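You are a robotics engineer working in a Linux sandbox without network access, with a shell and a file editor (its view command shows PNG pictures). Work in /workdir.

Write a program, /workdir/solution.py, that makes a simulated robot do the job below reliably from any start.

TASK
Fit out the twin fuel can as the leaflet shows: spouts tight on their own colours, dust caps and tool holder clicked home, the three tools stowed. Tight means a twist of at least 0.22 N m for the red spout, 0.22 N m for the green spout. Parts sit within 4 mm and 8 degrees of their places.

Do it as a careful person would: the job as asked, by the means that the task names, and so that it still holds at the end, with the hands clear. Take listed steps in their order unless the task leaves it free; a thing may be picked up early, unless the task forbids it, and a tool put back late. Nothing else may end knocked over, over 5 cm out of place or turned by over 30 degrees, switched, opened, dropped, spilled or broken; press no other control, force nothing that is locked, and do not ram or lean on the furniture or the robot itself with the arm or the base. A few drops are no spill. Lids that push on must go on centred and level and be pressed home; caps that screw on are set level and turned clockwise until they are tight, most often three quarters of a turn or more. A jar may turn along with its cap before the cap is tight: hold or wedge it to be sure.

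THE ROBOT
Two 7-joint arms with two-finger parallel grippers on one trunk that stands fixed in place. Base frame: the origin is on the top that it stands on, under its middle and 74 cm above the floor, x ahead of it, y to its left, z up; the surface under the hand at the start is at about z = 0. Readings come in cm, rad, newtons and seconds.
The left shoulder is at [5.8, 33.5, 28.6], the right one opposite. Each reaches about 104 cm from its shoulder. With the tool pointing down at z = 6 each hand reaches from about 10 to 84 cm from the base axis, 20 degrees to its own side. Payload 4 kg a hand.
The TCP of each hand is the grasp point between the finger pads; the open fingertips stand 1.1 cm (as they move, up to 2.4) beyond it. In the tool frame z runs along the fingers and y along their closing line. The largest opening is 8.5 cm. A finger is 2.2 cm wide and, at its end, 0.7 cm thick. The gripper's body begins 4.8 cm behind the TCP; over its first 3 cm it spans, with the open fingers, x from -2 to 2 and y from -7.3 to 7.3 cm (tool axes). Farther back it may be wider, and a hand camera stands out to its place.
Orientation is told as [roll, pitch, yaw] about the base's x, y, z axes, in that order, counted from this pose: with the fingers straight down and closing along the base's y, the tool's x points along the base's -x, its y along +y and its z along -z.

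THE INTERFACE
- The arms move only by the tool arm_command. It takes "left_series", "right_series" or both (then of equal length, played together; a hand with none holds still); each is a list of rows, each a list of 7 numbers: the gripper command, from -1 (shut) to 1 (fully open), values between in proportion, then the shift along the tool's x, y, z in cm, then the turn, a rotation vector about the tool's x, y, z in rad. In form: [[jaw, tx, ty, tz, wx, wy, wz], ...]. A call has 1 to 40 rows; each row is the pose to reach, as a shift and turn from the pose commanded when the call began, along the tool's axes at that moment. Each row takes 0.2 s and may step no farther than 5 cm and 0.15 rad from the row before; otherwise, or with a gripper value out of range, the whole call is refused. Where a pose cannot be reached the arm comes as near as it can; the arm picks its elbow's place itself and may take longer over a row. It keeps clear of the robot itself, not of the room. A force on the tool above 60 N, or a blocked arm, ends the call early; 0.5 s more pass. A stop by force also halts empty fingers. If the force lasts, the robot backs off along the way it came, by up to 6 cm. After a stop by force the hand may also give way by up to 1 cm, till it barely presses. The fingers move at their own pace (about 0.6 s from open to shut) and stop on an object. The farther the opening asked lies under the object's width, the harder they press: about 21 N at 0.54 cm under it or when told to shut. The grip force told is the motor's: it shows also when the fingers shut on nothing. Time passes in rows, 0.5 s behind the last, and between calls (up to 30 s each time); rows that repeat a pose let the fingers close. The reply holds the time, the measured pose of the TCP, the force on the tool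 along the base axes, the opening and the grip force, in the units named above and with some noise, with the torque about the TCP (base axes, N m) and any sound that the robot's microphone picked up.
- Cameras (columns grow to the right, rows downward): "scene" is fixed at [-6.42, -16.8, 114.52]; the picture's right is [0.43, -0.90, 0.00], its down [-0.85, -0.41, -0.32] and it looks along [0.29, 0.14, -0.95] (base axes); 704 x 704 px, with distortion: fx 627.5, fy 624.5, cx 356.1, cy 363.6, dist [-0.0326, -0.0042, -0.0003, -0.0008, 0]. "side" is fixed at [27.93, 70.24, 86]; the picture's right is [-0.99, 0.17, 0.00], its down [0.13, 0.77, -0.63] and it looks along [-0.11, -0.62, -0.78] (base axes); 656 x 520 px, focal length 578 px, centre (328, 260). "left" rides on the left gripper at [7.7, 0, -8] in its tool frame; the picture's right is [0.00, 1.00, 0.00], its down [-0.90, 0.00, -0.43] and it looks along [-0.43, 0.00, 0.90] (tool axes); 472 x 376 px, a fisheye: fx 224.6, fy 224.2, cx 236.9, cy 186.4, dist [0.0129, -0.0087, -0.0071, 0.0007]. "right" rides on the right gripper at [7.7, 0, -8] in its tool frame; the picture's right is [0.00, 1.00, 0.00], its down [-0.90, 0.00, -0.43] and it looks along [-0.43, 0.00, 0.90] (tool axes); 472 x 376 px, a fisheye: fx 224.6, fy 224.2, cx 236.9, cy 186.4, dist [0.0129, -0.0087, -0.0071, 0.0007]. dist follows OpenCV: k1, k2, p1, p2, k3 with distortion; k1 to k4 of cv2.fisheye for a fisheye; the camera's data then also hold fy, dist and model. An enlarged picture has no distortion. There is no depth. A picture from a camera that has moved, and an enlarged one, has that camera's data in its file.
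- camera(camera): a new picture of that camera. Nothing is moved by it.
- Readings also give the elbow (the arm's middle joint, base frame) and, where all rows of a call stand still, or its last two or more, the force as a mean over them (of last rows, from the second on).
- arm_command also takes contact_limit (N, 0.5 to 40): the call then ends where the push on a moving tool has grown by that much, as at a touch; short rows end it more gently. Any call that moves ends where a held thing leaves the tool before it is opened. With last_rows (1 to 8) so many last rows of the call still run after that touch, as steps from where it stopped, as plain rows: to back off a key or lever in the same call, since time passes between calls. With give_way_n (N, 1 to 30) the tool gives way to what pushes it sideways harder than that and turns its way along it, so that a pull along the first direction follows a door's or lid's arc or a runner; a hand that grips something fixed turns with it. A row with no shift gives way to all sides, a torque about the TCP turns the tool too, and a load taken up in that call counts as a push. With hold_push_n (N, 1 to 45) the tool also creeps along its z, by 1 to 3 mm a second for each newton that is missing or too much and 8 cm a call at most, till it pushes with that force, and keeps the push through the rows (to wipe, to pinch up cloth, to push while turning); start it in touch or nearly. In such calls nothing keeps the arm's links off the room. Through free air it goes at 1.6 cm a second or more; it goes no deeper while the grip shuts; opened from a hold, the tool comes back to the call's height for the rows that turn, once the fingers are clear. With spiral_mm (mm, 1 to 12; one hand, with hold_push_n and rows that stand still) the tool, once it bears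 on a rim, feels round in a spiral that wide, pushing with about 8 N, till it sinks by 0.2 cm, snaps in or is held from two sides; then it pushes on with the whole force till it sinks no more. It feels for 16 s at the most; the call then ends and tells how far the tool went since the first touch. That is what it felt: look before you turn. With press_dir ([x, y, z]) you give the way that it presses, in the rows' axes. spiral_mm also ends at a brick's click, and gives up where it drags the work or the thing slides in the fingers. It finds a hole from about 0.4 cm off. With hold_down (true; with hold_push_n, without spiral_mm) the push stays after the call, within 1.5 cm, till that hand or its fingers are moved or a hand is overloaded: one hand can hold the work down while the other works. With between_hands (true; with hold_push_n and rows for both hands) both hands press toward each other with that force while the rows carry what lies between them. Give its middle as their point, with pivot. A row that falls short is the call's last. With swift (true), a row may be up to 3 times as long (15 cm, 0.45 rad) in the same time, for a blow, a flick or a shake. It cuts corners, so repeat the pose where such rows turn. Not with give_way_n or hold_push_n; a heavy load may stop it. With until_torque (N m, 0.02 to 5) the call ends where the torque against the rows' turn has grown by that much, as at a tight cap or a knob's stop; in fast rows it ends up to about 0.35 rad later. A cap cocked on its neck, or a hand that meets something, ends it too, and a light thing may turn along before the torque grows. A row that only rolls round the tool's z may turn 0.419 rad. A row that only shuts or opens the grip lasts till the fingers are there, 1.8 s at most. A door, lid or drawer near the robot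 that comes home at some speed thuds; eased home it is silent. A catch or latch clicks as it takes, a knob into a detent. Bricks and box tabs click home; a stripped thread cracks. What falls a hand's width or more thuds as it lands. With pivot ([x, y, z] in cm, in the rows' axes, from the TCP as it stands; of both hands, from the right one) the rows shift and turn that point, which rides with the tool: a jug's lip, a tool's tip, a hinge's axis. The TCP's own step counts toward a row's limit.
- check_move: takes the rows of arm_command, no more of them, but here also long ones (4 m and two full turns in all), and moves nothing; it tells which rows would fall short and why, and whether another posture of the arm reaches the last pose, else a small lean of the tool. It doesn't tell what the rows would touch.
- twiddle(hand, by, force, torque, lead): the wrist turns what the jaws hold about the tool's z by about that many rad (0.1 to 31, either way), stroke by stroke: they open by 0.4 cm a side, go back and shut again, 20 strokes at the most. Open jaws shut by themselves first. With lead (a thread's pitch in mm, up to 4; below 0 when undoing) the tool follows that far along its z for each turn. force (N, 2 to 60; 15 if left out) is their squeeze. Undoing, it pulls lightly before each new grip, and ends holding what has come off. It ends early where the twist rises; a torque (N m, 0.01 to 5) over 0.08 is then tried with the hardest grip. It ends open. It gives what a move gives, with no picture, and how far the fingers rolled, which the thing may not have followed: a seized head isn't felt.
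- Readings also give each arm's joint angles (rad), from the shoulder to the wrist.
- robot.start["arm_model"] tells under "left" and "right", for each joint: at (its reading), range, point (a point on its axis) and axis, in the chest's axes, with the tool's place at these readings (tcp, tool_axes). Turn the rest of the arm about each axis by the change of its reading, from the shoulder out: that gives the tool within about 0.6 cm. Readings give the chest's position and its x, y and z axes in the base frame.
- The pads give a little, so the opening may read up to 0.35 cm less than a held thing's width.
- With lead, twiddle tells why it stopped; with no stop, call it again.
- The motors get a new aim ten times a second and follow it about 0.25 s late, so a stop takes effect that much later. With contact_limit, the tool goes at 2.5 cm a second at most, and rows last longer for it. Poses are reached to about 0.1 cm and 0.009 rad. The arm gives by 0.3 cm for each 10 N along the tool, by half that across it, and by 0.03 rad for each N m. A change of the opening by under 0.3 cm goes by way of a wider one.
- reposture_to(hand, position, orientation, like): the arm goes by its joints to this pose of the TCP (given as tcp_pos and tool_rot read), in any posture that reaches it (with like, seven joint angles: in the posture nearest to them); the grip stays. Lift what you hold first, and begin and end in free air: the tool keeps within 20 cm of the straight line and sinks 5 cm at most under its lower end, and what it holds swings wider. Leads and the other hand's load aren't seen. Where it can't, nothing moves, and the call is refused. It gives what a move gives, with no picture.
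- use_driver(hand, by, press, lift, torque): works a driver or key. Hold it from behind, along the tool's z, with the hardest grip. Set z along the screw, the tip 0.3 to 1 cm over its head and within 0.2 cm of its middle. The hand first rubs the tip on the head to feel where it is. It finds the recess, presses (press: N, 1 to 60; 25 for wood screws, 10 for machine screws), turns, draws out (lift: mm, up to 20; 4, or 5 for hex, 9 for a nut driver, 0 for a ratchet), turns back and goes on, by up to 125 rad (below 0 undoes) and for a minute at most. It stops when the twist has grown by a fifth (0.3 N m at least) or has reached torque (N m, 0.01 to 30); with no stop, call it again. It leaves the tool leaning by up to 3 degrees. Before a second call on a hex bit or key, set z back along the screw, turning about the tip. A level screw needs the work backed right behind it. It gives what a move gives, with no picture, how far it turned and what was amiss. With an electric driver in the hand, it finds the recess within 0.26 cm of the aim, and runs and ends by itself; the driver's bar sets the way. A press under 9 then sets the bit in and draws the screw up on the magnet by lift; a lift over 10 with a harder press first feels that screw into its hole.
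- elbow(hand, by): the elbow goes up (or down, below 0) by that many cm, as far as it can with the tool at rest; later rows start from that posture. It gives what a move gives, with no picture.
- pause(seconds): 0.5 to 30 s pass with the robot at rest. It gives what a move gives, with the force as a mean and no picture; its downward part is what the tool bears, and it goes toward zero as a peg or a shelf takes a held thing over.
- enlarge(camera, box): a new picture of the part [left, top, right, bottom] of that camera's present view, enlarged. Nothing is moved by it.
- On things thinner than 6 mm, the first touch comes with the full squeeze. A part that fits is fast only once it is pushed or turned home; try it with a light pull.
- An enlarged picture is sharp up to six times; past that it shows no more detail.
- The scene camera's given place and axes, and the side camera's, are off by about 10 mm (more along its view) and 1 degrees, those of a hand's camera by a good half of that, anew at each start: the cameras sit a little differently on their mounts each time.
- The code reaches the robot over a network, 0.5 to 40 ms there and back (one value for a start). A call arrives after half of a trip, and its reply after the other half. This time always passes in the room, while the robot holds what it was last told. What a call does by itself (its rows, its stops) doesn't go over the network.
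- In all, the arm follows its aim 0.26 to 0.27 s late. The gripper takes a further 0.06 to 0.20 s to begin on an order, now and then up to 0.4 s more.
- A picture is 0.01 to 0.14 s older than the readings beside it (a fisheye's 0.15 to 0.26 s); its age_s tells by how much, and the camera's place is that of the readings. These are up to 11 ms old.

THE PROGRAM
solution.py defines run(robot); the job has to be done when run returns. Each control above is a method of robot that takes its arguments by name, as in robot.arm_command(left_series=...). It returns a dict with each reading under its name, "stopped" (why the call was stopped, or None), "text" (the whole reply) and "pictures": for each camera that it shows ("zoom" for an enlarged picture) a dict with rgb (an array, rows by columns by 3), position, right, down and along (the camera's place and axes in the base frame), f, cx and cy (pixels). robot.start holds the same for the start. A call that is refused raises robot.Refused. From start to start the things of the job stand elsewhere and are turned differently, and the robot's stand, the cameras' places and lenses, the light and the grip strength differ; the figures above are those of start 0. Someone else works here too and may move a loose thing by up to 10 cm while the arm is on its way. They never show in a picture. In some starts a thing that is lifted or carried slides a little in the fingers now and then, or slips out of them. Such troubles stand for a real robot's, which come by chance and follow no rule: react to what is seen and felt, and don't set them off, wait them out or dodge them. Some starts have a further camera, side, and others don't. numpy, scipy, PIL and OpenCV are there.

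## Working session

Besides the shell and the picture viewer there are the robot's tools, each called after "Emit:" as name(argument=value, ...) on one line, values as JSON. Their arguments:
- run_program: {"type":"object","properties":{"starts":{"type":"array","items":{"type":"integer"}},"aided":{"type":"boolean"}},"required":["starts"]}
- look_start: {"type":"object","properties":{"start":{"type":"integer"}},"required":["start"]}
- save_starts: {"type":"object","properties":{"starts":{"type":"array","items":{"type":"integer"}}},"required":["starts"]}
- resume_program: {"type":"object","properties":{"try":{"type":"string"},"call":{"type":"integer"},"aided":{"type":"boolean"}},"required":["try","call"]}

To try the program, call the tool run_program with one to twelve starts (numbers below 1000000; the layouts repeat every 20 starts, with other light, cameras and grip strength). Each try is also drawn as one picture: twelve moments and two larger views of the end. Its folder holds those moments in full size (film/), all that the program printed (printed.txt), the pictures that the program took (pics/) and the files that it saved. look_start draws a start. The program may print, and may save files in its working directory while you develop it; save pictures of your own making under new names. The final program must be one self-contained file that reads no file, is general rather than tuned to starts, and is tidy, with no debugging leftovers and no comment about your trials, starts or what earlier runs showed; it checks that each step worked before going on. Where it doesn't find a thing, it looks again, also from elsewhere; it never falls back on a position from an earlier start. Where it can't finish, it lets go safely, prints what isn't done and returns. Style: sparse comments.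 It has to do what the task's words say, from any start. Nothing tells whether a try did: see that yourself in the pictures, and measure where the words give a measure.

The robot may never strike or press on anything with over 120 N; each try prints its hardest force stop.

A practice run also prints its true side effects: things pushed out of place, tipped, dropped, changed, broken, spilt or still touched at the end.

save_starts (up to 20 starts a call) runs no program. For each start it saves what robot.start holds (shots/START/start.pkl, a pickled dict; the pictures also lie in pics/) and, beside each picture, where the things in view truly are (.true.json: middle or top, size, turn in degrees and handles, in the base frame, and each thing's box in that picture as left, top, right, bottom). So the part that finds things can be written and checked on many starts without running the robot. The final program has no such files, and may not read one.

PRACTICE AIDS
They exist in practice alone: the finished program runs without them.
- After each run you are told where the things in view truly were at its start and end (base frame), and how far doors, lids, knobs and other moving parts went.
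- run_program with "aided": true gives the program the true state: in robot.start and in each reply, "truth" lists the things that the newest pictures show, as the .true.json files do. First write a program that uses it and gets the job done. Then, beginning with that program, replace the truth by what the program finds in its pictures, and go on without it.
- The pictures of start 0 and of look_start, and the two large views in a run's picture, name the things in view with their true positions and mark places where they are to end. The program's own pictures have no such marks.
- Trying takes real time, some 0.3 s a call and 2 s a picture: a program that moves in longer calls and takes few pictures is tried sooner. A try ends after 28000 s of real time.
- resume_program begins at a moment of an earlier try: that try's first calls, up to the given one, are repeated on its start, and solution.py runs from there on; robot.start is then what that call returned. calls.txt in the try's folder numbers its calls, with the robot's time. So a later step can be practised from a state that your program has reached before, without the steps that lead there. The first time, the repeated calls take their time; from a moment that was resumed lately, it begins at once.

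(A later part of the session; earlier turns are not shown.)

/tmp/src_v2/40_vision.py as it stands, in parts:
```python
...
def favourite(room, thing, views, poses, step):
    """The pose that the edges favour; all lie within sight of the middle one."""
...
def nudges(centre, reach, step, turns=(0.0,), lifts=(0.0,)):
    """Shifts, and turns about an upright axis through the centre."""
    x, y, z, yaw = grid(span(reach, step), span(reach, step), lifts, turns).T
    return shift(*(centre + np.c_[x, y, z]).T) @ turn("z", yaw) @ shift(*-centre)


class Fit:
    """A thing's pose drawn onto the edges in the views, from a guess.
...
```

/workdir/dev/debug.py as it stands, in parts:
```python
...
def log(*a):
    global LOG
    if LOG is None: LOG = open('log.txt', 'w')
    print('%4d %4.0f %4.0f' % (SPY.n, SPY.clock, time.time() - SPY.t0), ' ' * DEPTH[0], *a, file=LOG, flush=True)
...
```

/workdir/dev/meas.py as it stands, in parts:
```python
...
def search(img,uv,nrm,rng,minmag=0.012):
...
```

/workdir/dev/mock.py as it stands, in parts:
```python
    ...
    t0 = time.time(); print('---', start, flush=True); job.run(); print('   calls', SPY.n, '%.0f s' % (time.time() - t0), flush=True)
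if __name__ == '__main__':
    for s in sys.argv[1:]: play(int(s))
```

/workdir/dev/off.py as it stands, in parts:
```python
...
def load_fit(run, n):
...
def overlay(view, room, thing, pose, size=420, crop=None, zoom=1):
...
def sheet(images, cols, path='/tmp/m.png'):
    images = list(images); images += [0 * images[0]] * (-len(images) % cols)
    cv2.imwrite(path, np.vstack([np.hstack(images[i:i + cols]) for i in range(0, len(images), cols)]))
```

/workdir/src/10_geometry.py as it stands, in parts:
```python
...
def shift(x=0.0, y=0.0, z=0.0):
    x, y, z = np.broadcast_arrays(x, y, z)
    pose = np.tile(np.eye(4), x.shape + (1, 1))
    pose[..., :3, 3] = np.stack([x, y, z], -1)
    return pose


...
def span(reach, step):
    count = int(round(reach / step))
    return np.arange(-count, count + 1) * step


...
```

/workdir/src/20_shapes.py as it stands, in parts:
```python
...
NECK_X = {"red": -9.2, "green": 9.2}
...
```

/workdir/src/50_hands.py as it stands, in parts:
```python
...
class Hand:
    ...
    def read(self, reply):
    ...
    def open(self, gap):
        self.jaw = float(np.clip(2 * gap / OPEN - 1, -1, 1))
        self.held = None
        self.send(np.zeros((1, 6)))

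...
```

View /tmp/m.png

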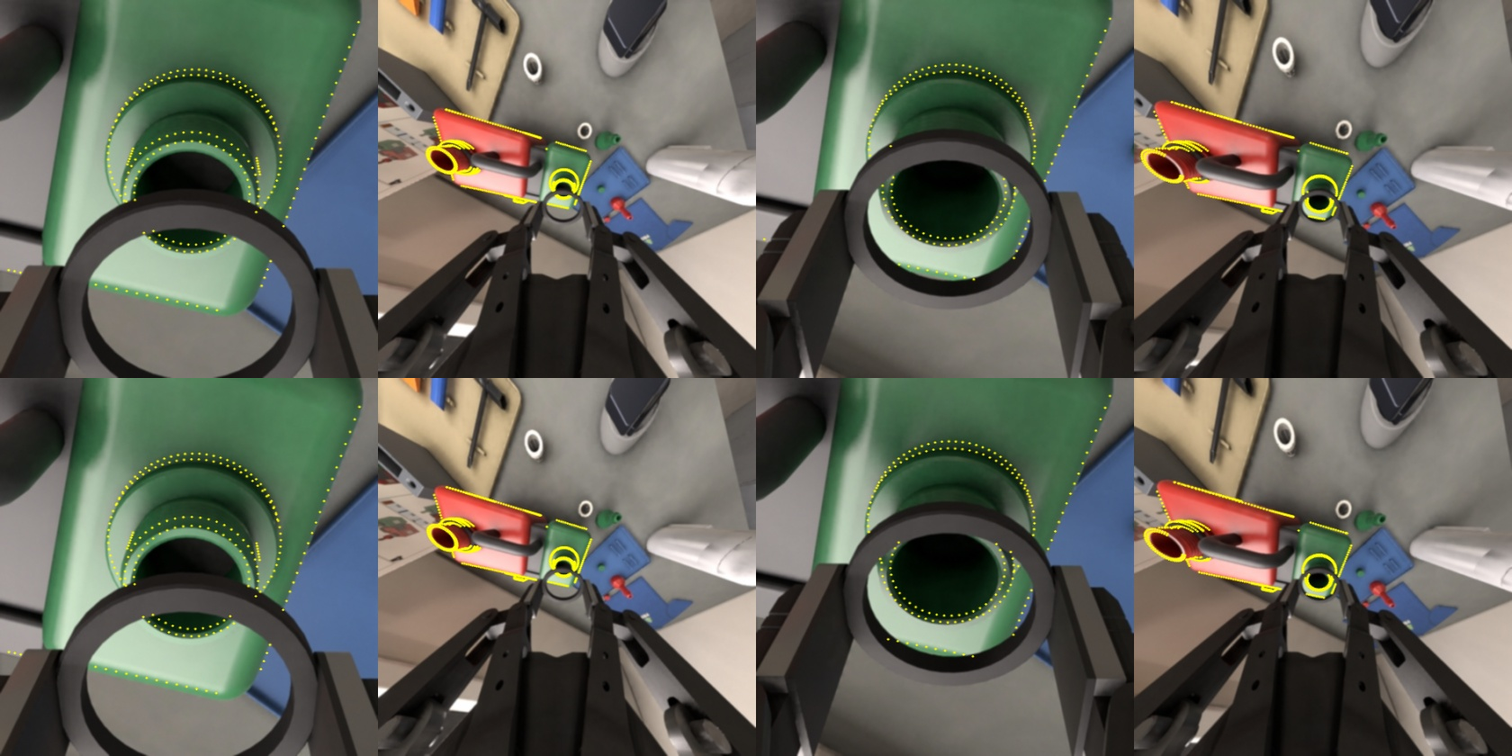

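```bash
cd /workdir && cat dev/off.py; for s in 88 84; do grep -E "fit.* can v4|ease_in|back_out left|back_out right|!! install" runs/031_start$s/log.txt | sed -n '5,30p' | cut -c1-180 | head -$([ $s = 88 ] && echo 26 || echo 8); echo; done
```

```text
"""offline access to the fits of a run"""
import sys, glob, pickle, json, os, time
sys.path.insert(0, '/workdir/dev')
src = ''.join(open(p).read() + '\n' for p in sorted(glob.glob('/workdir/src/*.py')))
tmp = '/tmp/off_src_%d.py' % os.getpid(); open(tmp, 'w').write(src); exec(compile(src, tmp, 'exec'))
np.set_printoptions(precision=2, suppress=True, linewidth=200)
_start = pickle.load(open('/workdir/shots/0/start.pkl', 'rb'))
class R0: start = _start
@functools.cache
def pic_files(run):
    calls = [int(l.split()[0]) for l in open(f'/workdir/runs/{run}/calls.txt') if l.split()[-1] == 'enlarge']
    files = sorted(glob.glob(f'/workdir/runs/{run}/pics/*_zoom.png'), key=lambda p: int(os.path.basename(p).split('_')[0]))
    assert len(calls) == len(files), (len(calls), len(files))
    return dict(zip(calls, files))
def load_view(run, index, balls, carried, error, by):
    f = pic_files(run)[index]; p = json.load(open(f[:-3] + 'json')); p['rgb'] = cv2.imread(f)[:, :, ::-1]
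    class L: pass
    L.error = error
    v = View(p, L, balls.astype(float), {by[n]: q for n, q in carried.items()}); v.index = index; v.raw = p['rgb']
    return v
def load_fit(run, n):
    d = pickle.load(open(f'/workdir/runs/{run}/fits/{n}.pkl', 'rb'))
    job = Job(R0); by = {t.name: t for t in job.room.things}
    for name, t in by.items():
        t.pose, t.seat = d['things'][name]
        if t.seat is not None: job.can.riders.append(t)
    d['views'] = [load_view(run, *v, by) for v in d['views']]
    d['job'], d['thing'] = job, by[d['thing']]
    return d
def overlay(view, room, thing, pose, size=420, crop=None, zoom=1):
    im = np.ascontiguousarray(view.raw[:, :, ::-1])
    im = cv2.resize(im, None, fx=zoom, fy=zoom, interpolation=cv2.INTER_CUBIC)
    rows = visible_edges(room, thing, pose, view)
    px = (view.pixels(carry(pose, rows[:, :3])) + 0.5) * zoom - 0.5
    for u, v in px: cv2.circle(im, (int(round(u * 16)), int(round(v * 16))), 18, (0, 255, 255), -1, cv2.LINE_AA, 4)
    if crop is not None:
        c = (view.pixels(carry(pose, np.array([crop[:3]], float)))[0] * zoom).astype(int); r = int(crop[3] * view.scale(carry(pose, np.array([crop[:3]], float)))[0] * zoom)
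        im = cv2.getRectSubPix(im, (2 * r, 2 * r), tuple(map(float, c)))
    return cv2.resize(im, (size, size), interpolation=cv2.INTER_AREA)
def sheet(images, cols, path='/tmp/m.png'):
    images = list(images); images += [0 * images[0]] * (-len(images) % cols)
    cv2.imwrite(path, np.vstack([np.hstack(images[i:i + cols]) for i in range(0, len(images), cols)]))
 118  233  821     fit37 can v4 sup 0.80 n 1491 mid [45.58  9.06 10.8 ] tilt 0.0 x 136 z -113 moved 0.01 err [ 0.11  0.03 -0.53] true tilt 0 yaw 137.0
 130  246  848   ease_in -> . r [51.72  1.63 20.61] tilt 16 F[ 0.  -0.2  0.5] T[ 0.03  0.04 -0.01] gap 5.19 q7 1.19 held [51.62  2.05 18.91] tilt 0.4
 130  246  848   back_out right sealing ring of the red side catches on its way in
 133  248  855   !! install the sealing ring of the red side catches on its way in
 145  256  892     fit45 can v4 sup 0.78 n 1498 mid [45.58  9.06 10.8 ] tilt 0.0 x 137 z -110 moved 0.01 err [ 0.12  0.02 -0.47] true tilt 0 yaw 137.0
 156  270  919   ease_in -> . r [51.62  1.66 19.39] tilt 17 F[-1.  -1.1  0.4] T[-0.01  0.02 -0.03] gap 5.19 q7 1.21 held [51.5   2.09 17.69] tilt 0.3
 190  325 1036     fit59 can v4 sup 0.85 n 1990 mid [45.52  9.17 10.8 ] tilt 0.0 x 137 z -104 moved 0.02 err [ 0.05  0.14 -0.48] true tilt 0 yaw 137.0
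 198  335 1055   ease_in -> . l [38.5  15.23 20.71] tilt 14 F[ 0.   0.4 -0.7] T[-0.02  0.02 -0.01] gap 5.21 q7 -1.61 held [38.26 14.86 18.97] tilt 0.1
 198  335 1055   back_out left sealing ring of the green side catches on its way in
 201  338 1064   !! install the sealing ring of the green side catches on its way in
 213  347 1100     fit67 can v4 sup 0.86 n 1968 mid [45.52  9.2  10.8 ] tilt 0.0 x 137 z -100 moved 0.01 err [ 0.06  0.16 -0.49] true tilt 0 yaw 137.0
 223  359 1121   ease_in -> . l [38.31 15.21 20.74] tilt 14 F[ 0.8 -0.7  1.4] T[-0.04 -0.01  0.01] gap 5.21 q7 -1.62 held [38.1  14.86 19.  ] tilt 0.0
 223  359 1121   back_out left sealing ring of the green side catches on its way in
 226  362 1128   !! install the sealing ring of the green side catches on its way in
 238  371 1160     fit75 can v4 sup 0.86 n 1942 mid [45.49  9.19 10.8 ] tilt 0.0 x 137 z -99 moved 0.01 err [ 0.03  0.16 -0.46] true tilt 0 yaw 137.0
 249  383 1184   ease_in -> . l [38.47 15.15 20.71] tilt 13 F[-0.7  0.5  0.2] T[ 0.03 -0.05  0.02] gap 5.21 q7 -1.63 held [38.25 14.78 18.95] tilt 0.2
 249  383 1184   back_out left sealing ring of the green side catches on its way in
 252  386 1191   !! install the sealing ring of the green side catches on its way in
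 301  454 1336     fit90 can v4 sup 0.83 n 1454 mid [45.48  9.17 10.8 ] tilt 0.0 x 136 z -92 moved 0.02 err [0.03 0.12 0.32] true tilt 0 yaw 136.0
 310  465 1354   ease_in -> . l [38.14 14.87 21.08] tilt 1 F[-0.3  0.3  0.4] T[-0.05 -0.01  0.03] gap 5.16 q7 2.44 held [38.1  14.91 18.95] tilt 0.3
 310  465 1354   back_out left sealing ring of the green side catches on its way in
 313  468 1361   !! install the sealing ring of the green side catches on its way in
 325  476 1395     fit98 can v4 sup 0.80 n 1435 mid [45.48  9.21 10.8 ] tilt 0.0 x 136 z -85 moved 0.02 err [0.02 0.16 0.35] true tilt 0 yaw 136.0
 338  491 1419   ease_in -> . l [38.46 14.78 19.74] tilt 5 F[ 0.2  0.  -0.3] T[ 0.02  0.02 -0.01] gap 5.16 q7 2.49 held [38.29 14.9  17.65] tilt 0.2
 377  538 1505     fit112 can v4 sup 0.75 n 1611 mid [45.56  9.15 10.8 ] tilt 0.0 x 136 z -84 moved 0.02 err [0.11 0.11 0.43] true tilt 0 yaw 136.0
 389  551 1525   ease_in -> . l [51.38  2.5  22.5 ] tilt 15 F[-0.5 -0.1 -0.4] T[ 0.03 -0.03 -0.02] gap 3.82 q7 0.88 held [51.53  2.09 17.64] tilt 0.3

 115  245  804     fit37 can v4 sup 0.84 n 1731 mid [25.22 -0.96 10.8 ] tilt 0.0 x 96 z -4 moved 0.02 err [ 0.09 -0.04  0.24] true tilt 0 yaw 96.0
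 131  261  834   ease_in -> . r [ 25.66 -10.24  19.27] tilt 13 F[-0.2 -0.2 -0.3] T[-0.01 -0.01  0.  ] gap 5.17 q7 -1.08 held [ 25.3  -10.18  17.73] tilt 0.3
 132  262  836   back_out right sealing ring of the red side catches on its way in
 135  266  848   !! install the sealing ring of the red side catches on its way in
 148  292  897   !! install the sealing ring of the red side has moved
 189  354 1023     fit54 can v4 sup 0.84 n 1391 mid [25.13 -0.89 10.8 ] tilt 0.0 x 96 z 15 moved 0.01 err [-0.01  0.04 -0.51] true tilt 0 yaw 97.0
 202  368 1049   ease_in -> . l [25.39 -9.98 19.74] tilt 0 F[-0.6  0.3 -0.5] T[ 0.01  0.   -0.02] gap 5.12 q7 -0.26 held [ 25.31 -10.05  17.69] tilt 0.2
 245  432 1176     fit68 can v4 sup 0.83 n 1905 mid [25.18 -0.9  10.8 ] tilt 0.0 x 97 z 15 moved 0.01 err [ 0.05  0.02 -0.47] true tilt 0 yaw 97.0
```

```bash
cd /workdir && cat > /tmp/rings.py <<'EOF'
exec(open('/workdir/dev/off.py').read())
import re
def cases(batch, what='sealing ring'):
    out = []
    for f in sorted(glob.glob(f'/workdir/runs/{batch}_start*/log.txt')):
        run = f.split('/')[-2]; cur = None; can = part = None; lines = open(f).read().split('\n')
        for i, l in enumerate(lines):
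            m = re.search(r'  install (.*)', l)
            if m: cur = m[1]
            m = re.search(r'fit(\d+) (.*?) v(\d+)', l)
            if m and m[2] == 'can' and m[3] == '4': can = int(m[1])
            elif m and m[2] != 'can': part = int(m[1])
            if 'ease_in ->' in l and what in cur:
                caught = any('back_out' in x for x in lines[i + 1:i + 4])
                out.append((run, cur, can, part, caught, re.search(r'held \[(.*?)\]', l)[1].split()[-1]))
    return out
if __name__ == '__main__':
    ims = []
    for run, cur, can, part, caught, z in cases('031'):
        if run[-2:] not in ('83', '88', '84', '92', '93'): continue
        d = load_fit(run, can); x = NECK_X['red' if 'red' in cur else 'green']
        im = overlay(d['views'][0], d['job'].room, d['thing'], d['result'], 250, (x, 0, 18.6, 3.0))
        cv2.putText(im, f'{run[-2:]}/{can} {"CAUGHT " + z if caught else "ok"}', (3, 14), 0, 0.5, (255, 255, 255), 1); ims.append(im)
    sheet(ims, 6)
EOF
export OMP_NUM_THREADS=1 OPENBLAS_NUM_THREADS=1; python /tmp/rings.py
```

```text
(no output)
```

View /tmp/m.png

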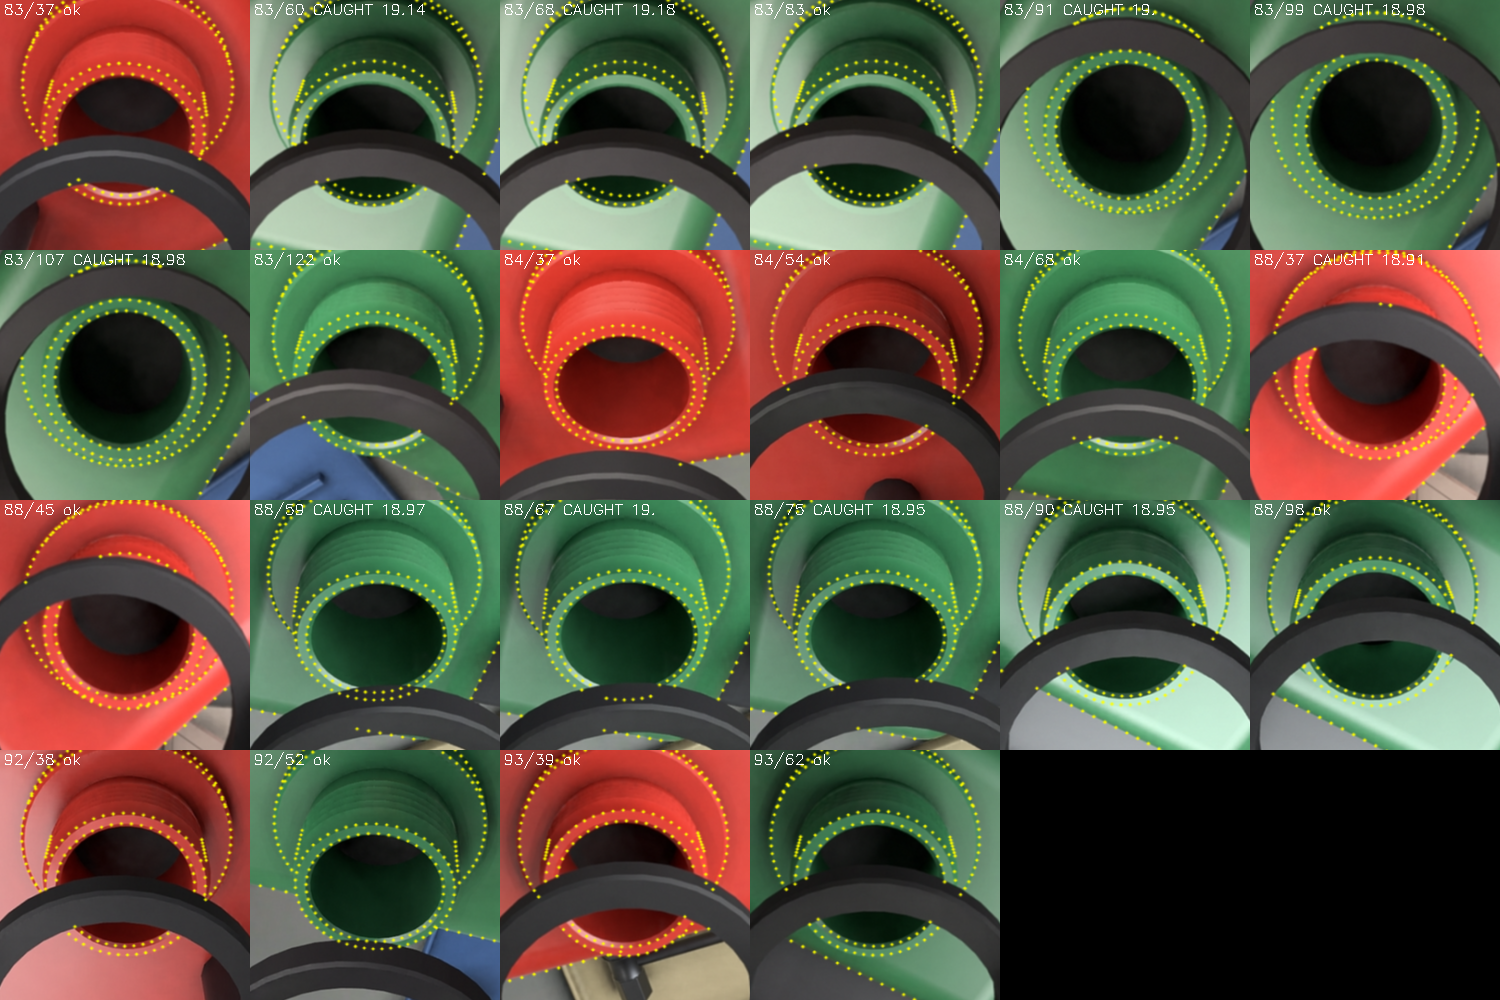

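```bash
cd /workdir && cat > /tmp/loc.py <<'EOF'
exec(open('/tmp/rings.py').read().split("if __name__")[0])
for what in sys.argv[1:]:
  for run, cur, can, part, caught, z in cases('031', what):
    if run[-2:] not in ('83', '88', '84', '92', '93', '99'): continue
    d = load_fit(run, can); job = d['job']; step = next(s for s in job.steps if s.thing.name == cur)
    close = d['views'][::2]; pose = d['result']; c = job.can
    mouth = pose @ step.seat @ shift(z=step.entry)
    s0 = Fit(job.room, c, close, pose, mouth, np.full(6, 1e-4)).support
    g = favourite(job.room, c, close, nudges(mouth[:3, 3], 0.32, 0.08, lifts=span(0.2, 0.1)) @ pose, 0.1)
    f = Fit(job.room, c, close, pose, mouth, [0.2, 0.2, 0.05, 0.001, 0.001, 0.003], g, 0.15)
    f2 = Fit(job.room, c, close, pose, mouth, [0.2, 0.2, 0.2, 0.001, 0.001, 0.003], g, 0.15)
    dd = lambda f: (f.pose @ step.seat @ shift(z=step.entry))[:3, 3] - mouth[:3, 3]
    print(run[-2:], can, cur[:8], 'CAUGHT' if caught else '      ', 'sup %.2f -> %.2f' % (s0, f.support), dd(f), '%.2f' % f2.support, dd(f2), f2.doubt[:3])
EOF
export OMP_NUM_THREADS=1 OPENBLAS_NUM_THREADS=1; python /tmp/loc.py "sealing ring" "tool holder" "spanner" 2>&1 | tail -40
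```

```text
83 37 sealing         sup 0.80 -> 0.86 [0.02 0.01 0.08] 0.87 [0.02 0.01 0.1 ] [0.   0.01 0.01]
83 60 sealing  CAUGHT sup 0.59 -> 0.81 [0.2  0.05 0.13] 0.82 [0.19 0.05 0.17] [0.   0.01 0.01]
83 68 sealing  CAUGHT sup 0.56 -> 0.76 [0.22 0.07 0.13] 0.63 [ 0.29  0.12 -0.18] [0.   0.01 0.02]
83 83 sealing         sup 0.60 -> 0.79 [0.22 0.08 0.11] 0.79 [0.2  0.07 0.14] [0.   0.01 0.01]
83 91 sealing  CAUGHT sup 0.87 -> 0.87 [0.01 0.03 0.04] 0.86 [-0.    0.02  0.07] [0.   0.01 0.02]
83 99 sealing  CAUGHT sup 0.87 -> 0.85 [-0.01  0.01  0.03] 0.85 [-0.01  0.    0.04] [0.   0.   0.02]
83 107 sealing  CAUGHT sup 0.86 -> 0.83 [0.01 0.02 0.  ] 0.83 [0.01 0.02 0.  ] [0.   0.   0.02]
83 122 sealing         sup 0.76 -> 0.83 [ 0.   -0.04  0.1 ] 0.84 [ 0.01 -0.05  0.11] [0.01 0.   0.01]
84 37 sealing         sup 0.85 -> 0.89 [0.07 0.   0.12] 0.89 [0.08 0.   0.14] [0.   0.01 0.01]
84 54 sealing         sup 0.80 -> 0.87 [ 0.   -0.03  0.11] 0.85 [ 0.   -0.05  0.17] [0.01 0.   0.01]
84 68 sealing         sup 0.79 -> 0.81 [0.03 0.   0.07] 0.81 [0.04 0.   0.1 ] [0.   0.01 0.01]
88 37 sealing  CAUGHT sup 0.84 -> 0.81 [ 0.01 -0.03 -0.04] 0.81 [ 0.01 -0.03 -0.06] [0.01 0.01 0.02]
88 45 sealing         sup 0.83 -> 0.87 [-0.02  0.03  0.07] 0.87 [-0.02  0.03  0.08] [0.01 0.   0.02]
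88 59 sealing  CAUGHT sup 0.83 -> 0.90 [0.03 0.03 0.1 ] 0.88 [0.04 0.04 0.13] [0.   0.01 0.01]
88 67 sealing  CAUGHT sup 0.85 -> 0.89 [0.05 0.03 0.12] 0.86 [0.05 0.04 0.14] [0.   0.01 0.01]
88 75 sealing  CAUGHT sup 0.88 -> 0.93 [0.04 0.02 0.07] 0.91 [0.05 0.03 0.11] [0.   0.01 0.01]
88 90 sealing  CAUGHT sup 0.84 -> 0.87 [-0.05 -0.05  0.12] 0.87 [-0.06 -0.04  0.15] [0.01 0.   0.01]
88 98 sealing         sup 0.81 -> 0.81 [ 0.   -0.    0.01] 0.81 [ 0.   -0.    0.01] [0.   0.01 0.01]
92 38 sealing         sup 0.86 -> 0.86 [-0.02 -0.01  0.01] 0.87 [-0.02 -0.02  0.04] [0.01 0.   0.01]
92 52 sealing         sup 0.85 -> 0.91 [-0.   -0.06  0.11] 0.89 [-0.   -0.07  0.13] [0.01 0.   0.01]
93 39 sealing         sup 0.83 -> 0.89 [-0.02  0.08  0.09] 0.86 [-0.01  0.09  0.15] [0.01 0.   0.01]
93 62 sealing         sup 0.84 -> 0.88 [-0.03  0.01  0.09] 0.88 [-0.03  0.02  0.11] [0.   0.   0.01]
99 37 sealing         sup 0.78 -> 0.86 [-0.05 -0.11  0.08] 0.88 [-0.05 -0.13  0.12] [0.01 0.   0.02]
99 51 sealing         sup 0.83 -> 0.84 [-0.02 -0.02  0.05] 0.84 [-0.02 -0.03  0.08] [0.01 0.   0.01]
84 192 tool hol        sup 0.08 -> 0.13 [-0.05  0.    0.  ] 0.13 [-0.05  0.    0.01] [0.2  0.04 0.2 ]
88 222 tool hol        sup 0.59 -> 0.58 [-0.02  0.02 -0.  ] 0.58 [-0.03  0.03 -0.02] [0.09 0.03 0.15]
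92 173 tool hol        sup 0.29 -> 0.43 [-0.08 -0.03 -0.  ] 0.43 [-0.08 -0.03  0.01] [0.08 0.03 0.18]
93 181 tool hol        sup 0.00 -> 0.00 [0. 0. 0.] 0.00 [0. 0. 0.] [0.2 0.2 0.2]
99 167 tool hol        sup 0.62 -> 0.52 [ 0.02  0.01 -0.  ] 0.52 [ 0.02  0.01 -0.  ] [0.07 0.02 0.17]
84 258 spanner        sup 0.87 -> 0.86 [ 0.   -0.01 -0.03] 0.87 [ 0.   -0.03 -0.13] [0.01 0.   0.04]
88 288 spanner        sup 0.81 -> 0.82 [-0.02  0.01 -0.03] 0.82 [-0.03  0.02 -0.13] [0.01 0.   0.07]
92 239 spanner        sup 0.76 -> 0.86 [-0.02  0.07 -0.1 ] 0.86 [-0.02  0.1  -0.16] [0.01 0.   0.02]
93 247 spanner        sup 0.66 -> 0.82 [-0.07  0.05 -0.1 ] 0.81 [-0.07  0.07 -0.17] [0.01 0.   0.03]
99 254 spanner        sup 0.84 -> 0.87 [ 0.03 -0.02 -0.04] 0.87 [ 0.03 -0.03 -0.06] [0.01 0.   0.03]
```

```bash
cd /workdir && python - <<'EOF'
import re,glob,collections
st=collections.defaultdict(list)
for f in sorted(glob.glob('runs/031_start*/log.txt')):
    cur=None; L=open(f).read().split('\n')
    for i,l in enumerate(L):
        m=re.search(r'  install (.*)',l)
        if m: cur=re.sub(' of the.*','',m[1])
        if 'ease_in ->' in l:
            nxt=' '.join(L[i+1:i+6]); z=re.search(r'held \[(.*?)\]',l)[1].split()[-1]
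            sp=re.search(r'push 6 .*?held \[(.*?)\]',nxt)
            st[cur].append(f[14:16]+':'+z+'>'+sp[1].split()[-1] if sp else '.')
for k,v in st.items(): print(k,' '.join(v))
EOF
export OMP_NUM_THREADS=1 OPENBLAS_NUM_THREADS=1; python /tmp/loc.py "strainer of the red" "spout of the red" "cap of the red" "wedge" "crayon" 2>&1 | cut -c1-70 | tail -40
```

```text
sealing ring . . . . . . . . . . . . . . . . . . . . . . . . . . . . . . . . . . . .
strainer . . . . . . . . . . . . . . . . . . . . . .
spout . . . . . . . . . . . . . . . . . . . . . .
dust cap 82:26.96>25.86 . . . . . . . . . . . . . . . . . . .
tool holder . . . . . . . . . .
wedge . . . 88:18.3>11.5 89:18.35>11.59 . . . . .
crayon . . . . . . . . . .
spanner 82:18.18>10.19 . . 88:18.08>10.11 . . . . . .
84 90 strainer        sup 0.89 -> 0.86 [ 0.01  0.   -0.04] 0.86 [ 0.01
88 112 strainer        sup 0.90 -> 0.90 [-0.    0.    0.02] 0.90 [-0. 
92 66 strainer        sup 0.84 -> 0.86 [-0.    0.01  0.02] 0.86 [-0.  
93 76 strainer        sup 0.82 -> 0.83 [ 0.02  0.02 -0.02] 0.84 [ 0.02
99 65 strainer        sup 0.90 -> 0.92 [-0.01 -0.04  0.03] 0.91 [-0.02
84 118 spout of        sup 0.88 -> 0.85 [ 0.04  0.   -0.09] 0.85 [ 0.0
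88 140 spout of        sup 0.88 -> 0.88 [-0.02  0.02  0.03] 0.88 [-0.0
92 94 spout of        sup 0.96 -> 0.96 [-0.   -0.    0.03] 0.96 [ 0.  
93 104 spout of        sup 0.89 -> 0.89 [-0.    0.02 -0.  ] 0.89 [-0. 
99 93 spout of        sup 0.81 -> 0.83 [ 0.   -0.01  0.03] 0.83 [ 0.01
84 162 dust cap        sup 0.81 -> 0.80 [-0.01  0.03  0.08] 0.80 [-0.0
88 184 dust cap        sup 0.79 -> 0.83 [-0.03 -0.03  0.08] 0.84 [-0.0
92 138 dust cap        sup 0.79 -> 0.81 [-0.04  0.09  0.12] 0.81 [-0.0
93 149 dust cap        sup 0.79 -> 0.84 [-0.03  0.02  0.04] 0.83 [-0.0
99 137 dust cap        sup 0.76 -> 0.85 [-0.   -0.06  0.02] 0.85 [-0. 
84 213 wedge        sup 0.88 -> 0.85 [-0.02  0.02 -0.02] 0.86 [-0.02  
88 243 wedge        sup 0.89 -> 0.89 [-0.01 -0.    0.03] 0.89 [-0.01 -
92 194 wedge        sup 0.78 -> 0.76 [-0.02 -0.   -0.02] 0.77 [-0.02  
93 202 wedge        sup 0.82 -> 0.82 [-0.02  0.02  0.  ] 0.82 [-0.02  
99 188 wedge        sup 0.91 -> 0.89 [-0.    0.   -0.02] 0.89 [-0.    
84 233 crayon        sup 0.85 -> 0.83 [-0.   -0.02  0.  ] 0.83 [-0.   
88 263 crayon        sup 0.92 -> 0.94 [ 0.01 -0.02  0.03] 0.94 [ 0.01 
92 214 crayon        sup 0.73 -> 0.86 [-0.03 -0.02 -0.05] 0.86 [-0.03 
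93 222 crayon        sup 0.89 -> 0.88 [-0.05  0.02 -0.14] 0.87 [-0.05 
99 208 crayon        sup 0.93 -> 0.93 [-0.01  0.01 -0.02] 0.93 [-0.01 
```

```bash
cd /workdir && awk '/install dust cap of the red/{f=1} f' runs/031_start85/log.txt | grep -v -E "SNAP|^ *[0-9]+ +[0-9]+ +[0-9]+ +(locate|inspect|fetch|install)" | cut -c1-200 | head -48; grep -n "fit.* can " runs/031_start85/log.txt | awk '{print $2,$5,$12,$13,$14,$NF}' | tr '\n' ';' | cut -c1-1200
```

```text
 590  930 2239    !! fetch the dust cap of the red side is wedged where no hand can free it
 590  930 2239   !! install the dust cap of the red side is wedged where no hand can free it
 596  944 2259      fit126 dust cap of th v2 sup 0.90 n 195 mid [22.2  32.35  1.68] tilt 0.4  moved 0.15 err [0.   0.05 0.08] true tilt 0 yaw -90.0
 596  944 2259      fit127 dust cap of th v2 sup 0.74 n 185 mid [22.2  32.35  1.47] tilt 179.5 x 165 z -102 moved 0.04 err [ 0.    0.05 -0.13] true tilt 0 yaw -90.0
 596  944 2260    !! fetch the dust cap of the red side is wedged where no hand can free it
 596  944 2260   !! install the dust cap of the red side is wedged where no hand can free it
 602  954 2276      fit128 dust cap of th v2 sup 0.92 n 197 mid [22.22 32.37  1.7 ] tilt 0.5  moved 0.04 err [0.02 0.07 0.1 ] true tilt 0 yaw -90.0
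 602  954 2277      fit129 dust cap of th v2 sup 0.74 n 189 mid [22.23 32.38  1.48] tilt 179.5 x 161 z -57 moved 0.03 err [ 0.03  0.08 -0.12] true tilt 0 yaw -90.0
 608  971 2298     fit130 dust cap of th v1 sup 0.82 n 70 mid [22.23 32.4   1.6 ] tilt 0.3  moved 0.20 err [ 0.03  0.1  -0.  ] true tilt 0 yaw -90.0
 608  971 2298     fit131 dust cap of th v1 sup 0.82 n 71 mid [22.23 32.4   1.59] tilt 0.2  moved 0.24 err [ 0.03  0.1  -0.01] true tilt 0 yaw -90.0
 611  974 2303     fit132 dust cap of th v1 sup 0.82 n 71 mid [22.21 32.39  1.59] tilt 0.2  moved 0.26 err [ 0.01  0.09 -0.01] true tilt 0 yaw -90.0
 611  974 2303     fit133 dust cap of th v2 sup 0.87 n 142 mid [22.22 32.4   1.61] tilt 0.3  moved 0.23 err [0.02 0.1  0.01] true tilt 0 yaw -90.0
 619  983 2313    take l [22.22 33.48  2.88] tilt 45 F[0.61 0.12 1.39] T[ 0.07 -0.04 -0.06] gap 2.48 q7 2.06 held [22.2  32.49  0.59] tilt 0.4 grip 30.1
 620  984 2317    pry l [22.42 33.45  2.98] tilt 46 F[-3.1  2.4 10.9] T[ 0.05 -1.02  0.  ] gap 2.55 q7 1.99 held [22.14 32.46  0.71] tilt 6.7
 621  986 2320    pry l [22.7  33.43  3.17] tilt 47 F[-5.   2.9 10.8] T[-0.01 -1.01 -0.06] gap 2.78 q7 1.90 held [22.11 32.44  0.96] tilt 14.6
 622  988 2322    pry l [23.02 33.43  3.35] tilt 50 F[-5.5  1.2 10.4] T[ 0.   -0.81 -0.13] gap 2.89 q7 1.82 held [22.11 32.43  1.26] tilt 23.1
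 623  989 2325    pry l [23.42 33.44  3.48] tilt 54 F[-2.1  1.7 11.5] T[-0.18 -0.27 -0.15] gap 2.93 q7 1.73 held [22.19 32.44  1.56] tilt 32.2
 628  996 2339     fit134 dust cap of th v1 sup 0.54 n 60 mid [22.73 32.37 13.51] tilt 32.7 x 90 z 3 moved 0.64 err [0.43 0.07 0.81] true tilt 22 yaw -87.0
 628  996 2339     fit135 dust cap of th v1 sup 0.56 n 66 mid [22.69 32.35 13.48] tilt 32.8 x 90 z 3 moved 0.69 err [0.39 0.05 0.78] true tilt 22 yaw -87.0
 629  996 2341     fit136 dust cap of th v1 sup 0.37 n 84 mid [22.99 32.5  13.74] tilt 88.4 x 3 z -90 moved 0.52 err [0.69 0.2  1.04] true tilt 22 yaw -87.0
 629  996 2341     fit137 dust cap of th v1 sup 0.39 n 87 mid [22.88 32.47 13.61] tilt 89.4 x 1 z -90 moved 0.68 err [0.58 0.17 0.91] true tilt 22 yaw -87.0
 629  996 2341     fit138 dust cap of th v1 sup 0.26 n 63 mid [22.99 32.39 13.77] tilt 75.7 x 29 z -81 moved 0.45 err [0.69 0.09 1.07] true tilt 22 yaw -87.0
 629  996 2341     fit139 dust cap of th v1 sup 0.30 n 48 mid [22.99 32.14 13.76] tilt 71.8 x 36 z -78 moved 0.57 err [ 0.69 -0.16  1.06] true tilt 22 yaw -87.0
 629  996 2341     fit140 dust cap of th v1 sup 0.29 n 80 mid [22.87 32.71 13.67] tilt 53.4 x 61 z -62 moved 0.56 err [0.57 0.41 0.97] true tilt 22 yaw -87.0
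 629  996 2341     fit141 dust cap of th v1 sup 0.39 n 90 mid [23.21 32.9  14.26] tilt 41.9 x 73 z -45 moved 0.43 err [0.91 0.6  1.56] true tilt 22 yaw -87.0
 629  996 2342     fit142 dust cap of th v1 sup 0.48 n 91 mid [22.78 32.71 13.63] tilt 40.1 x 75 z -42 moved 0.60 err [0.48 0.41 0.93] true tilt 22 yaw -87.0
 629  996 2342     fit143 dust cap of th v1 sup 0.52 n 92 mid [22.86 32.74 13.66] tilt 36.9 x 79 z -31 moved 0.55 err [0.56 0.44 0.96] true tilt 22 yaw -87.0
 629  996 2342     fit144 dust cap of th v1 sup 0.55 n 60 mid [22.73 32.37 13.52] tilt 32.7 x 91 z 4 moved 0.63 err [0.43 0.07 0.82] true tilt 22 yaw -87.0
 629  996 2342     fit145 dust cap of th v1 sup 0.55 n 66 mid [22.69 32.35 13.49] tilt 32.7 x 90 z 3 moved 0.69 err [0.39 0.05 0.79] true tilt 22 yaw -87.0
 629  996 2342     fit146 dust cap of th v1 sup 0.61 n 65 mid [22.6  32.34 13.36] tilt 35.0 x 97 z 23 moved 0.82 err [0.3  0.04 0.66] true tilt 22 yaw -87.0
 629  996 2342     fit147 dust cap of th v1 sup 0.45 n 73 mid [22.97 32.16 13.82] tilt 37.7 x 100 z 33 moved 0.31 err [ 0.67 -0.14  1.12] true tilt 22 yaw -87.0
 629  996 2342     fit148 dust cap of th v1 sup 0.55 n 86 mid [23.28 32.1  14.32] tilt 52.4 x 117 z 60 moved 0.41 err [ 0.98 -0.2   1.62] true tilt 22 yaw -87.0
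 629  996 2342     fit149 dust cap of th v1 sup 0.55 n 89 mid [23.25 32.08 14.27] tilt 49.0 x 113 z 56 moved 0.37 err [ 0.95 -0.22  1.57] true tilt 22 yaw -87.0
 629  996 2343     fit150 dust cap of th v1 sup 0.35 n 75 mid [22.78 32.11 13.53] tilt 69.6 x 139 z 75 moved 0.63 err [ 0.48 -0.19  0.83] true tilt 22 yaw -87.0
 629  996 2343     fit151 dust cap of th v1 sup 0.32 n 87 mid [23.76 31.83 15.16] tilt 64.2 x 131 z 71 moved 1.36 err [ 1.46 -0.47  2.46] true tilt 22 yaw -87.0
 629  996 2343     fit152 dust cap of th v1 sup 0.21 n 60 mid [23.04 32.29 13.85] tilt 92.5 x -175 z 91 moved 0.26 err [ 0.74 -0.01  1.15] true tilt 22 yaw -87.0
 629  996 2343     fit153 dust cap of th v1 sup 0.28 n 47 mid [22.85 32.45 13.58] tilt 93.5 x -173 z 91 moved 0.62 err [0.55 0.15 0.88] true tilt 22 yaw -87.0
 629  996 2343    feel [-1.32  0.02  2.83] l [23.74 33.42 15.03] tilt 54 F[ 0.49  0.14 -2.22] T[-0.03  0.09 -0.01] gap 2.45 q7 1.69 held [22.14 32.34 12.58] tilt 32.7
 629  996 2343   bring left dust cap of the red side .
 631 1003 2359    reposture_to ['stopped (left hand): the held thing left the tool; the commanded pose is now the measured one']
 631 1003 2359    !! bring the dust cap of the red side left the fingers
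 631 1003 2359   !! install the dust cap of the red side left the fingers
 632 1004 2361    seek dust cap of the red side
 644 1022 2389      fit154 dust cap of th v4 sup 0.92 n 383 mid [-2.7  16.97  1.66] tilt 0.4  moved 0.14 err [-0.    0.07  0.06] true tilt 1 yaw -95.0
 644 1022 2390      fit155 dust cap of th v4 sup 0.56 n 339 mid [-2.63 16.95  1.6 ] tilt 93.3 x 71 z -19 moved 0.17 err [ 0.07  0.05 -0.  ] true tilt 1 yaw -95.0
 644 1022 2391      fit156 dust cap of th v4 sup 0.82 n 369 mid [-2.65 16.98  1.53] tilt 179.7 x -18 z 151 moved 0.08 err [ 0.05  0.08 -0.07] true tilt 1 yaw -95.0
 644 1022 2391     identify dust cap of the red side True [-2.7  16.97  1.66]
 656 1083 2485       fit157 dust cap of th v2 sup 0.90 n 180 mid [-2.73 16.92  1.77] tilt 0.5  moved 0.17 err [-0.03  0.02  0.17] true tilt 1 yaw -95.0
51 fit1 mid [23.56 11.09 33.0;51 fit2 mid [23.57 11.09 33.0;51 fit3 mid [23.55 11.09 33.0;51 fit4 mid [23.55 11.09 33.0;74 fit5 mid [23.52 11.01 33.0;74 fit6 mid [23.52 11.02 33.0;74 fit7 mid [23.52 11.01 33.0;74 fit8 mid [23.52 11.02 33.0;112 fit34 mid [23.54 11.03 33.0;117 fit37 mid [23.51 11.04 33.0;134 fit38 mid [23.52 11.03 33.0;162 fit48 mid [23.51 11.08 33.0;167 fit51 mid [23.51 11.08 33.0;184 fit52 mid [23.53 11.1 33.0;211 fit62 mid [23.46 11.08 33.0;216 fit65 mid [23.47 11.07 33.0;238 fit66 mid [23.49 11.08 33.0;266 fit76 mid [23.56 11.09 33.0;271 fit79 mid [23.56 11.11 33.0;288 fit80 mid [23.54 11.09 33.0;318 fit90 mid [23.5 11.05 33.0;324 fit93 mid [23.5 11.07 33.0;437 fit102 mid [23.52 11.03 32.0;469 fit112 mid [23.56 11.06 32.0;475 fit115 mid [23.55 11.06 32.0;590 fit124 mid [23.09 11.75 27.0;
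```

```bash
cd /workdir && awk '/install dust cap of the red/{f=1} f' runs/031_start85/log.txt | grep -v -E "SNAP|^ *[0-9]+ +[0-9]+ +[0-9]+ +(locate|inspect|fetch|install)" | cut -c1-190 | tail -n +49 | grep -v "tilt 179" | grep -E "take|pry|v2|!! fetch|can|stopped|heard" | head -30; grep -n -E "arm_command|reposture" runs/031_start85/log.txt | tail -8 | cut -c1-220; sed -n '615,632p' runs/031_start85/calls.txt | cut -c1-150
```

```text
 664 1095 2502     fit162 dust cap of th v2 sup 0.92 n 179 mid [-2.72 16.9   1.67] tilt 0.7  moved 0.11 err [-0.02  0.    0.07] true tilt 1 yaw -95.0
 669 1101 2510    take r [-2.5  16.65  3.33] tilt 15 F[ 0.19 -0.11  0.32] T[-0.01 -0.02 -0.1 ] gap 2.48 q7 0.29 held [-2.74 16.96  0.58] tilt 0.7 grip 30.4
 675 1111 2525    !! fetch something clings to the dust cap of the red side
 695 1217 2687      fit163 dust cap of th v2 sup 0.84 n 179 mid [-2.71 16.97  1.8 ] tilt 1.0  moved 0.11 err [-0.01 -0.03  0.2 ] true tilt 1 yaw -94.0
 703 1229 2705     fit168 dust cap of th v2 sup 0.92 n 179 mid [-2.69 16.96  1.56] tilt 1.5  moved 0.27 err [ 0.01 -0.04 -0.04] true tilt 1 yaw -94.0
 710 1237 2715    take r [-2.39 16.6   3.19] tilt 16 F[0.21 0.61 0.37] T[ 0.01  0.01 -0.02] gap 2.45 q7 0.24 held [-2.68 17.01  0.46] tilt 1.6 grip 30.7
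 716 1246 2730    !! fetch something clings to the dust cap of the red side
 735 1339 2882      fit169 dust cap of th v2 sup 0.90 n 180 mid [-2.71 17.03  1.81] tilt 1.8  moved 0.04 err [-0.01  0.03  0.21] true tilt 2 yaw -94.0
 735 1339 2883      fit170 dust cap of th v2 sup 0.67 n 172 mid [-2.71 17.04  1.6 ] tilt 178.2 x 129 z 81 moved 0.05 err [-0.01  0.04  0.  ] true tilt 2 yaw -94.0
 743 1351 2902     fit174 dust cap of th v2 sup 0.92 n 179 mid [-2.73 17.02  1.64] tilt 2.2  moved 0.19 err [-0.03  0.02  0.04] true tilt 2 yaw -94.0
 751 1360 2911    take r [-2.44 16.62  3.31] tilt 17 F[ 0.86 -0.02  0.36] T[-0.02  0.02 -0.01] gap 2.45 q7 0.20 held [-2.69 17.06  0.64] tilt 2.3 grip 31.2
 757 1370 2927    !! fetch something clings to the dust cap of the red side
 776 1461 3038      fit175 dust cap of th v2 sup 0.88 n 200 mid [-2.79 17.    1.76] tilt 2.5  moved 0.02 err [0.01 0.   0.06] true tilt 3 yaw -93.0
 776 1461 3039      fit176 dust cap of th v2 sup 0.70 n 194 mid [-2.79 17.01  1.56] tilt 177.4 x 131 z 92 moved 0.05 err [ 0.01  0.01 -0.14] true tilt 3 yaw -93.0
 784 1472 3056     fit180 dust cap of th v2 sup 0.91 n 199 mid [-2.82 16.99  1.66] tilt 3.1  moved 0.03 err [-0.02 -0.01 -0.04] true tilt 3 yaw -93.0
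 794 1482 3067    take r [-2.6  17.11  3.55] tilt 14 F[-0.74  0.41  2.83] T[0.   0.04 0.07] gap 2.49 q7 -1.26 held [-2.89 17.12  0.75] tilt 3.3 grip 30.8
 797 1488 3077    arm_command ["stopped in row 8 (right hand): the force on the tool changed by as much as was asked; the commanded pose now lies on the row's line, as far along as the tool 
 800 1492 3081    !! fetch something clings to the dust cap of the red side
 817 1551 3144      fit181 dust cap of th v2 sup 0.90 n 201 mid [-2.62 17.18  1.71] tilt 3.2  moved 0.07 err [-0.12  0.08  0.01] true tilt 3 yaw -94.0
 817 1551 3144      fit182 dust cap of th v2 sup 0.72 n 192 mid [-2.62 17.19  1.5 ] tilt 176.9 x 29 z 87 moved 0.04 err [-0.12  0.09 -0.2 ] true tilt 3 yaw -94.0
 830 1583 3176     fit186 dust cap of th v2 sup 0.94 n 178 mid [-2.6 17.1  1.6] tilt 2.9  moved 0.23 err [-0.1  0.  -0.1] true tilt 3 yaw -94.0
 838 1592 3185    take r [-2.43 16.82  3.47] tilt 17 F[-1.65  0.14  2.41] T[-0.04  0.05 -0.01] gap 2.51 q7 0.69 held [-2.77 17.18  0.69] tilt 3.6 grip 31.3
 841 1598 3192    arm_command ["stopped in row 8 (right hand): the force on the tool changed by as much as was asked; the commanded pose now lies on the row's line, as far along as the tool 
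 844 1602 3196    !! fetch something clings to the dust cap of the red side
168: 283  463 1314    arm_command ["stopped in row 9 (left hand): the force on the tool changed by as much as was asked; the commanded pose now lies on the row's line, as far along as the tool got"]
200: 340  533 1455    arm_command ["stopped in row 6 (left hand): the force on the tool changed by as much as was asked; the commanded pose now lies on the row's line, as far along as the tool got"]
221: 401  648 1667     arm_command ['stopped in row 28 (left hand): the torque grew by the amount asked; the commanded pose is now the measured one']
268: 488  762 1891    arm_command ["stopped in row 5 (left hand): the force on the tool changed by as much as was asked; the commanded pose now lies on the row's line, as far along as the tool got"]
289: 553  879 2125     arm_command ['stopped in row 24 (left hand): the torque grew by the amount asked; the commanded pose is now the measured one']
366: 631 1003 2359    reposture_to ['stopped (left hand): the held thing left the tool; the commanded pose is now the measured one']
435: 797 1488 3077    arm_command ["stopped in row 8 (right hand): the force on the tool changed by as much as was asked; the commanded pose now lies on the row's line, as far along as the tool got"]
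452: 841 1598 3192    arm_command ["stopped in row 8 (right hand): the force on the tool changed by as much as was asked; the commanded pose now lies on the row's line, as far along as the tool got"]
615 979.4 s arm_command
616 980.2 s arm_command
617 980.9 s arm_command
618 981.7 s arm_command
619 982.9 s arm_command
620 984.4 s arm_command
621 986.0 s arm_command
622 987.5 s arm_command
623 989.1 s arm_command
624 990.5 s arm_command
625 992.5 s pause
626 995.3 s arm_command
627 996.3 s pause
628 996.4 s enlarge
629 996.6 s enlarge
630 1000.6 s reposture_to
631 1002.6 s reposture_to
632 1003.7 s arm_command
```

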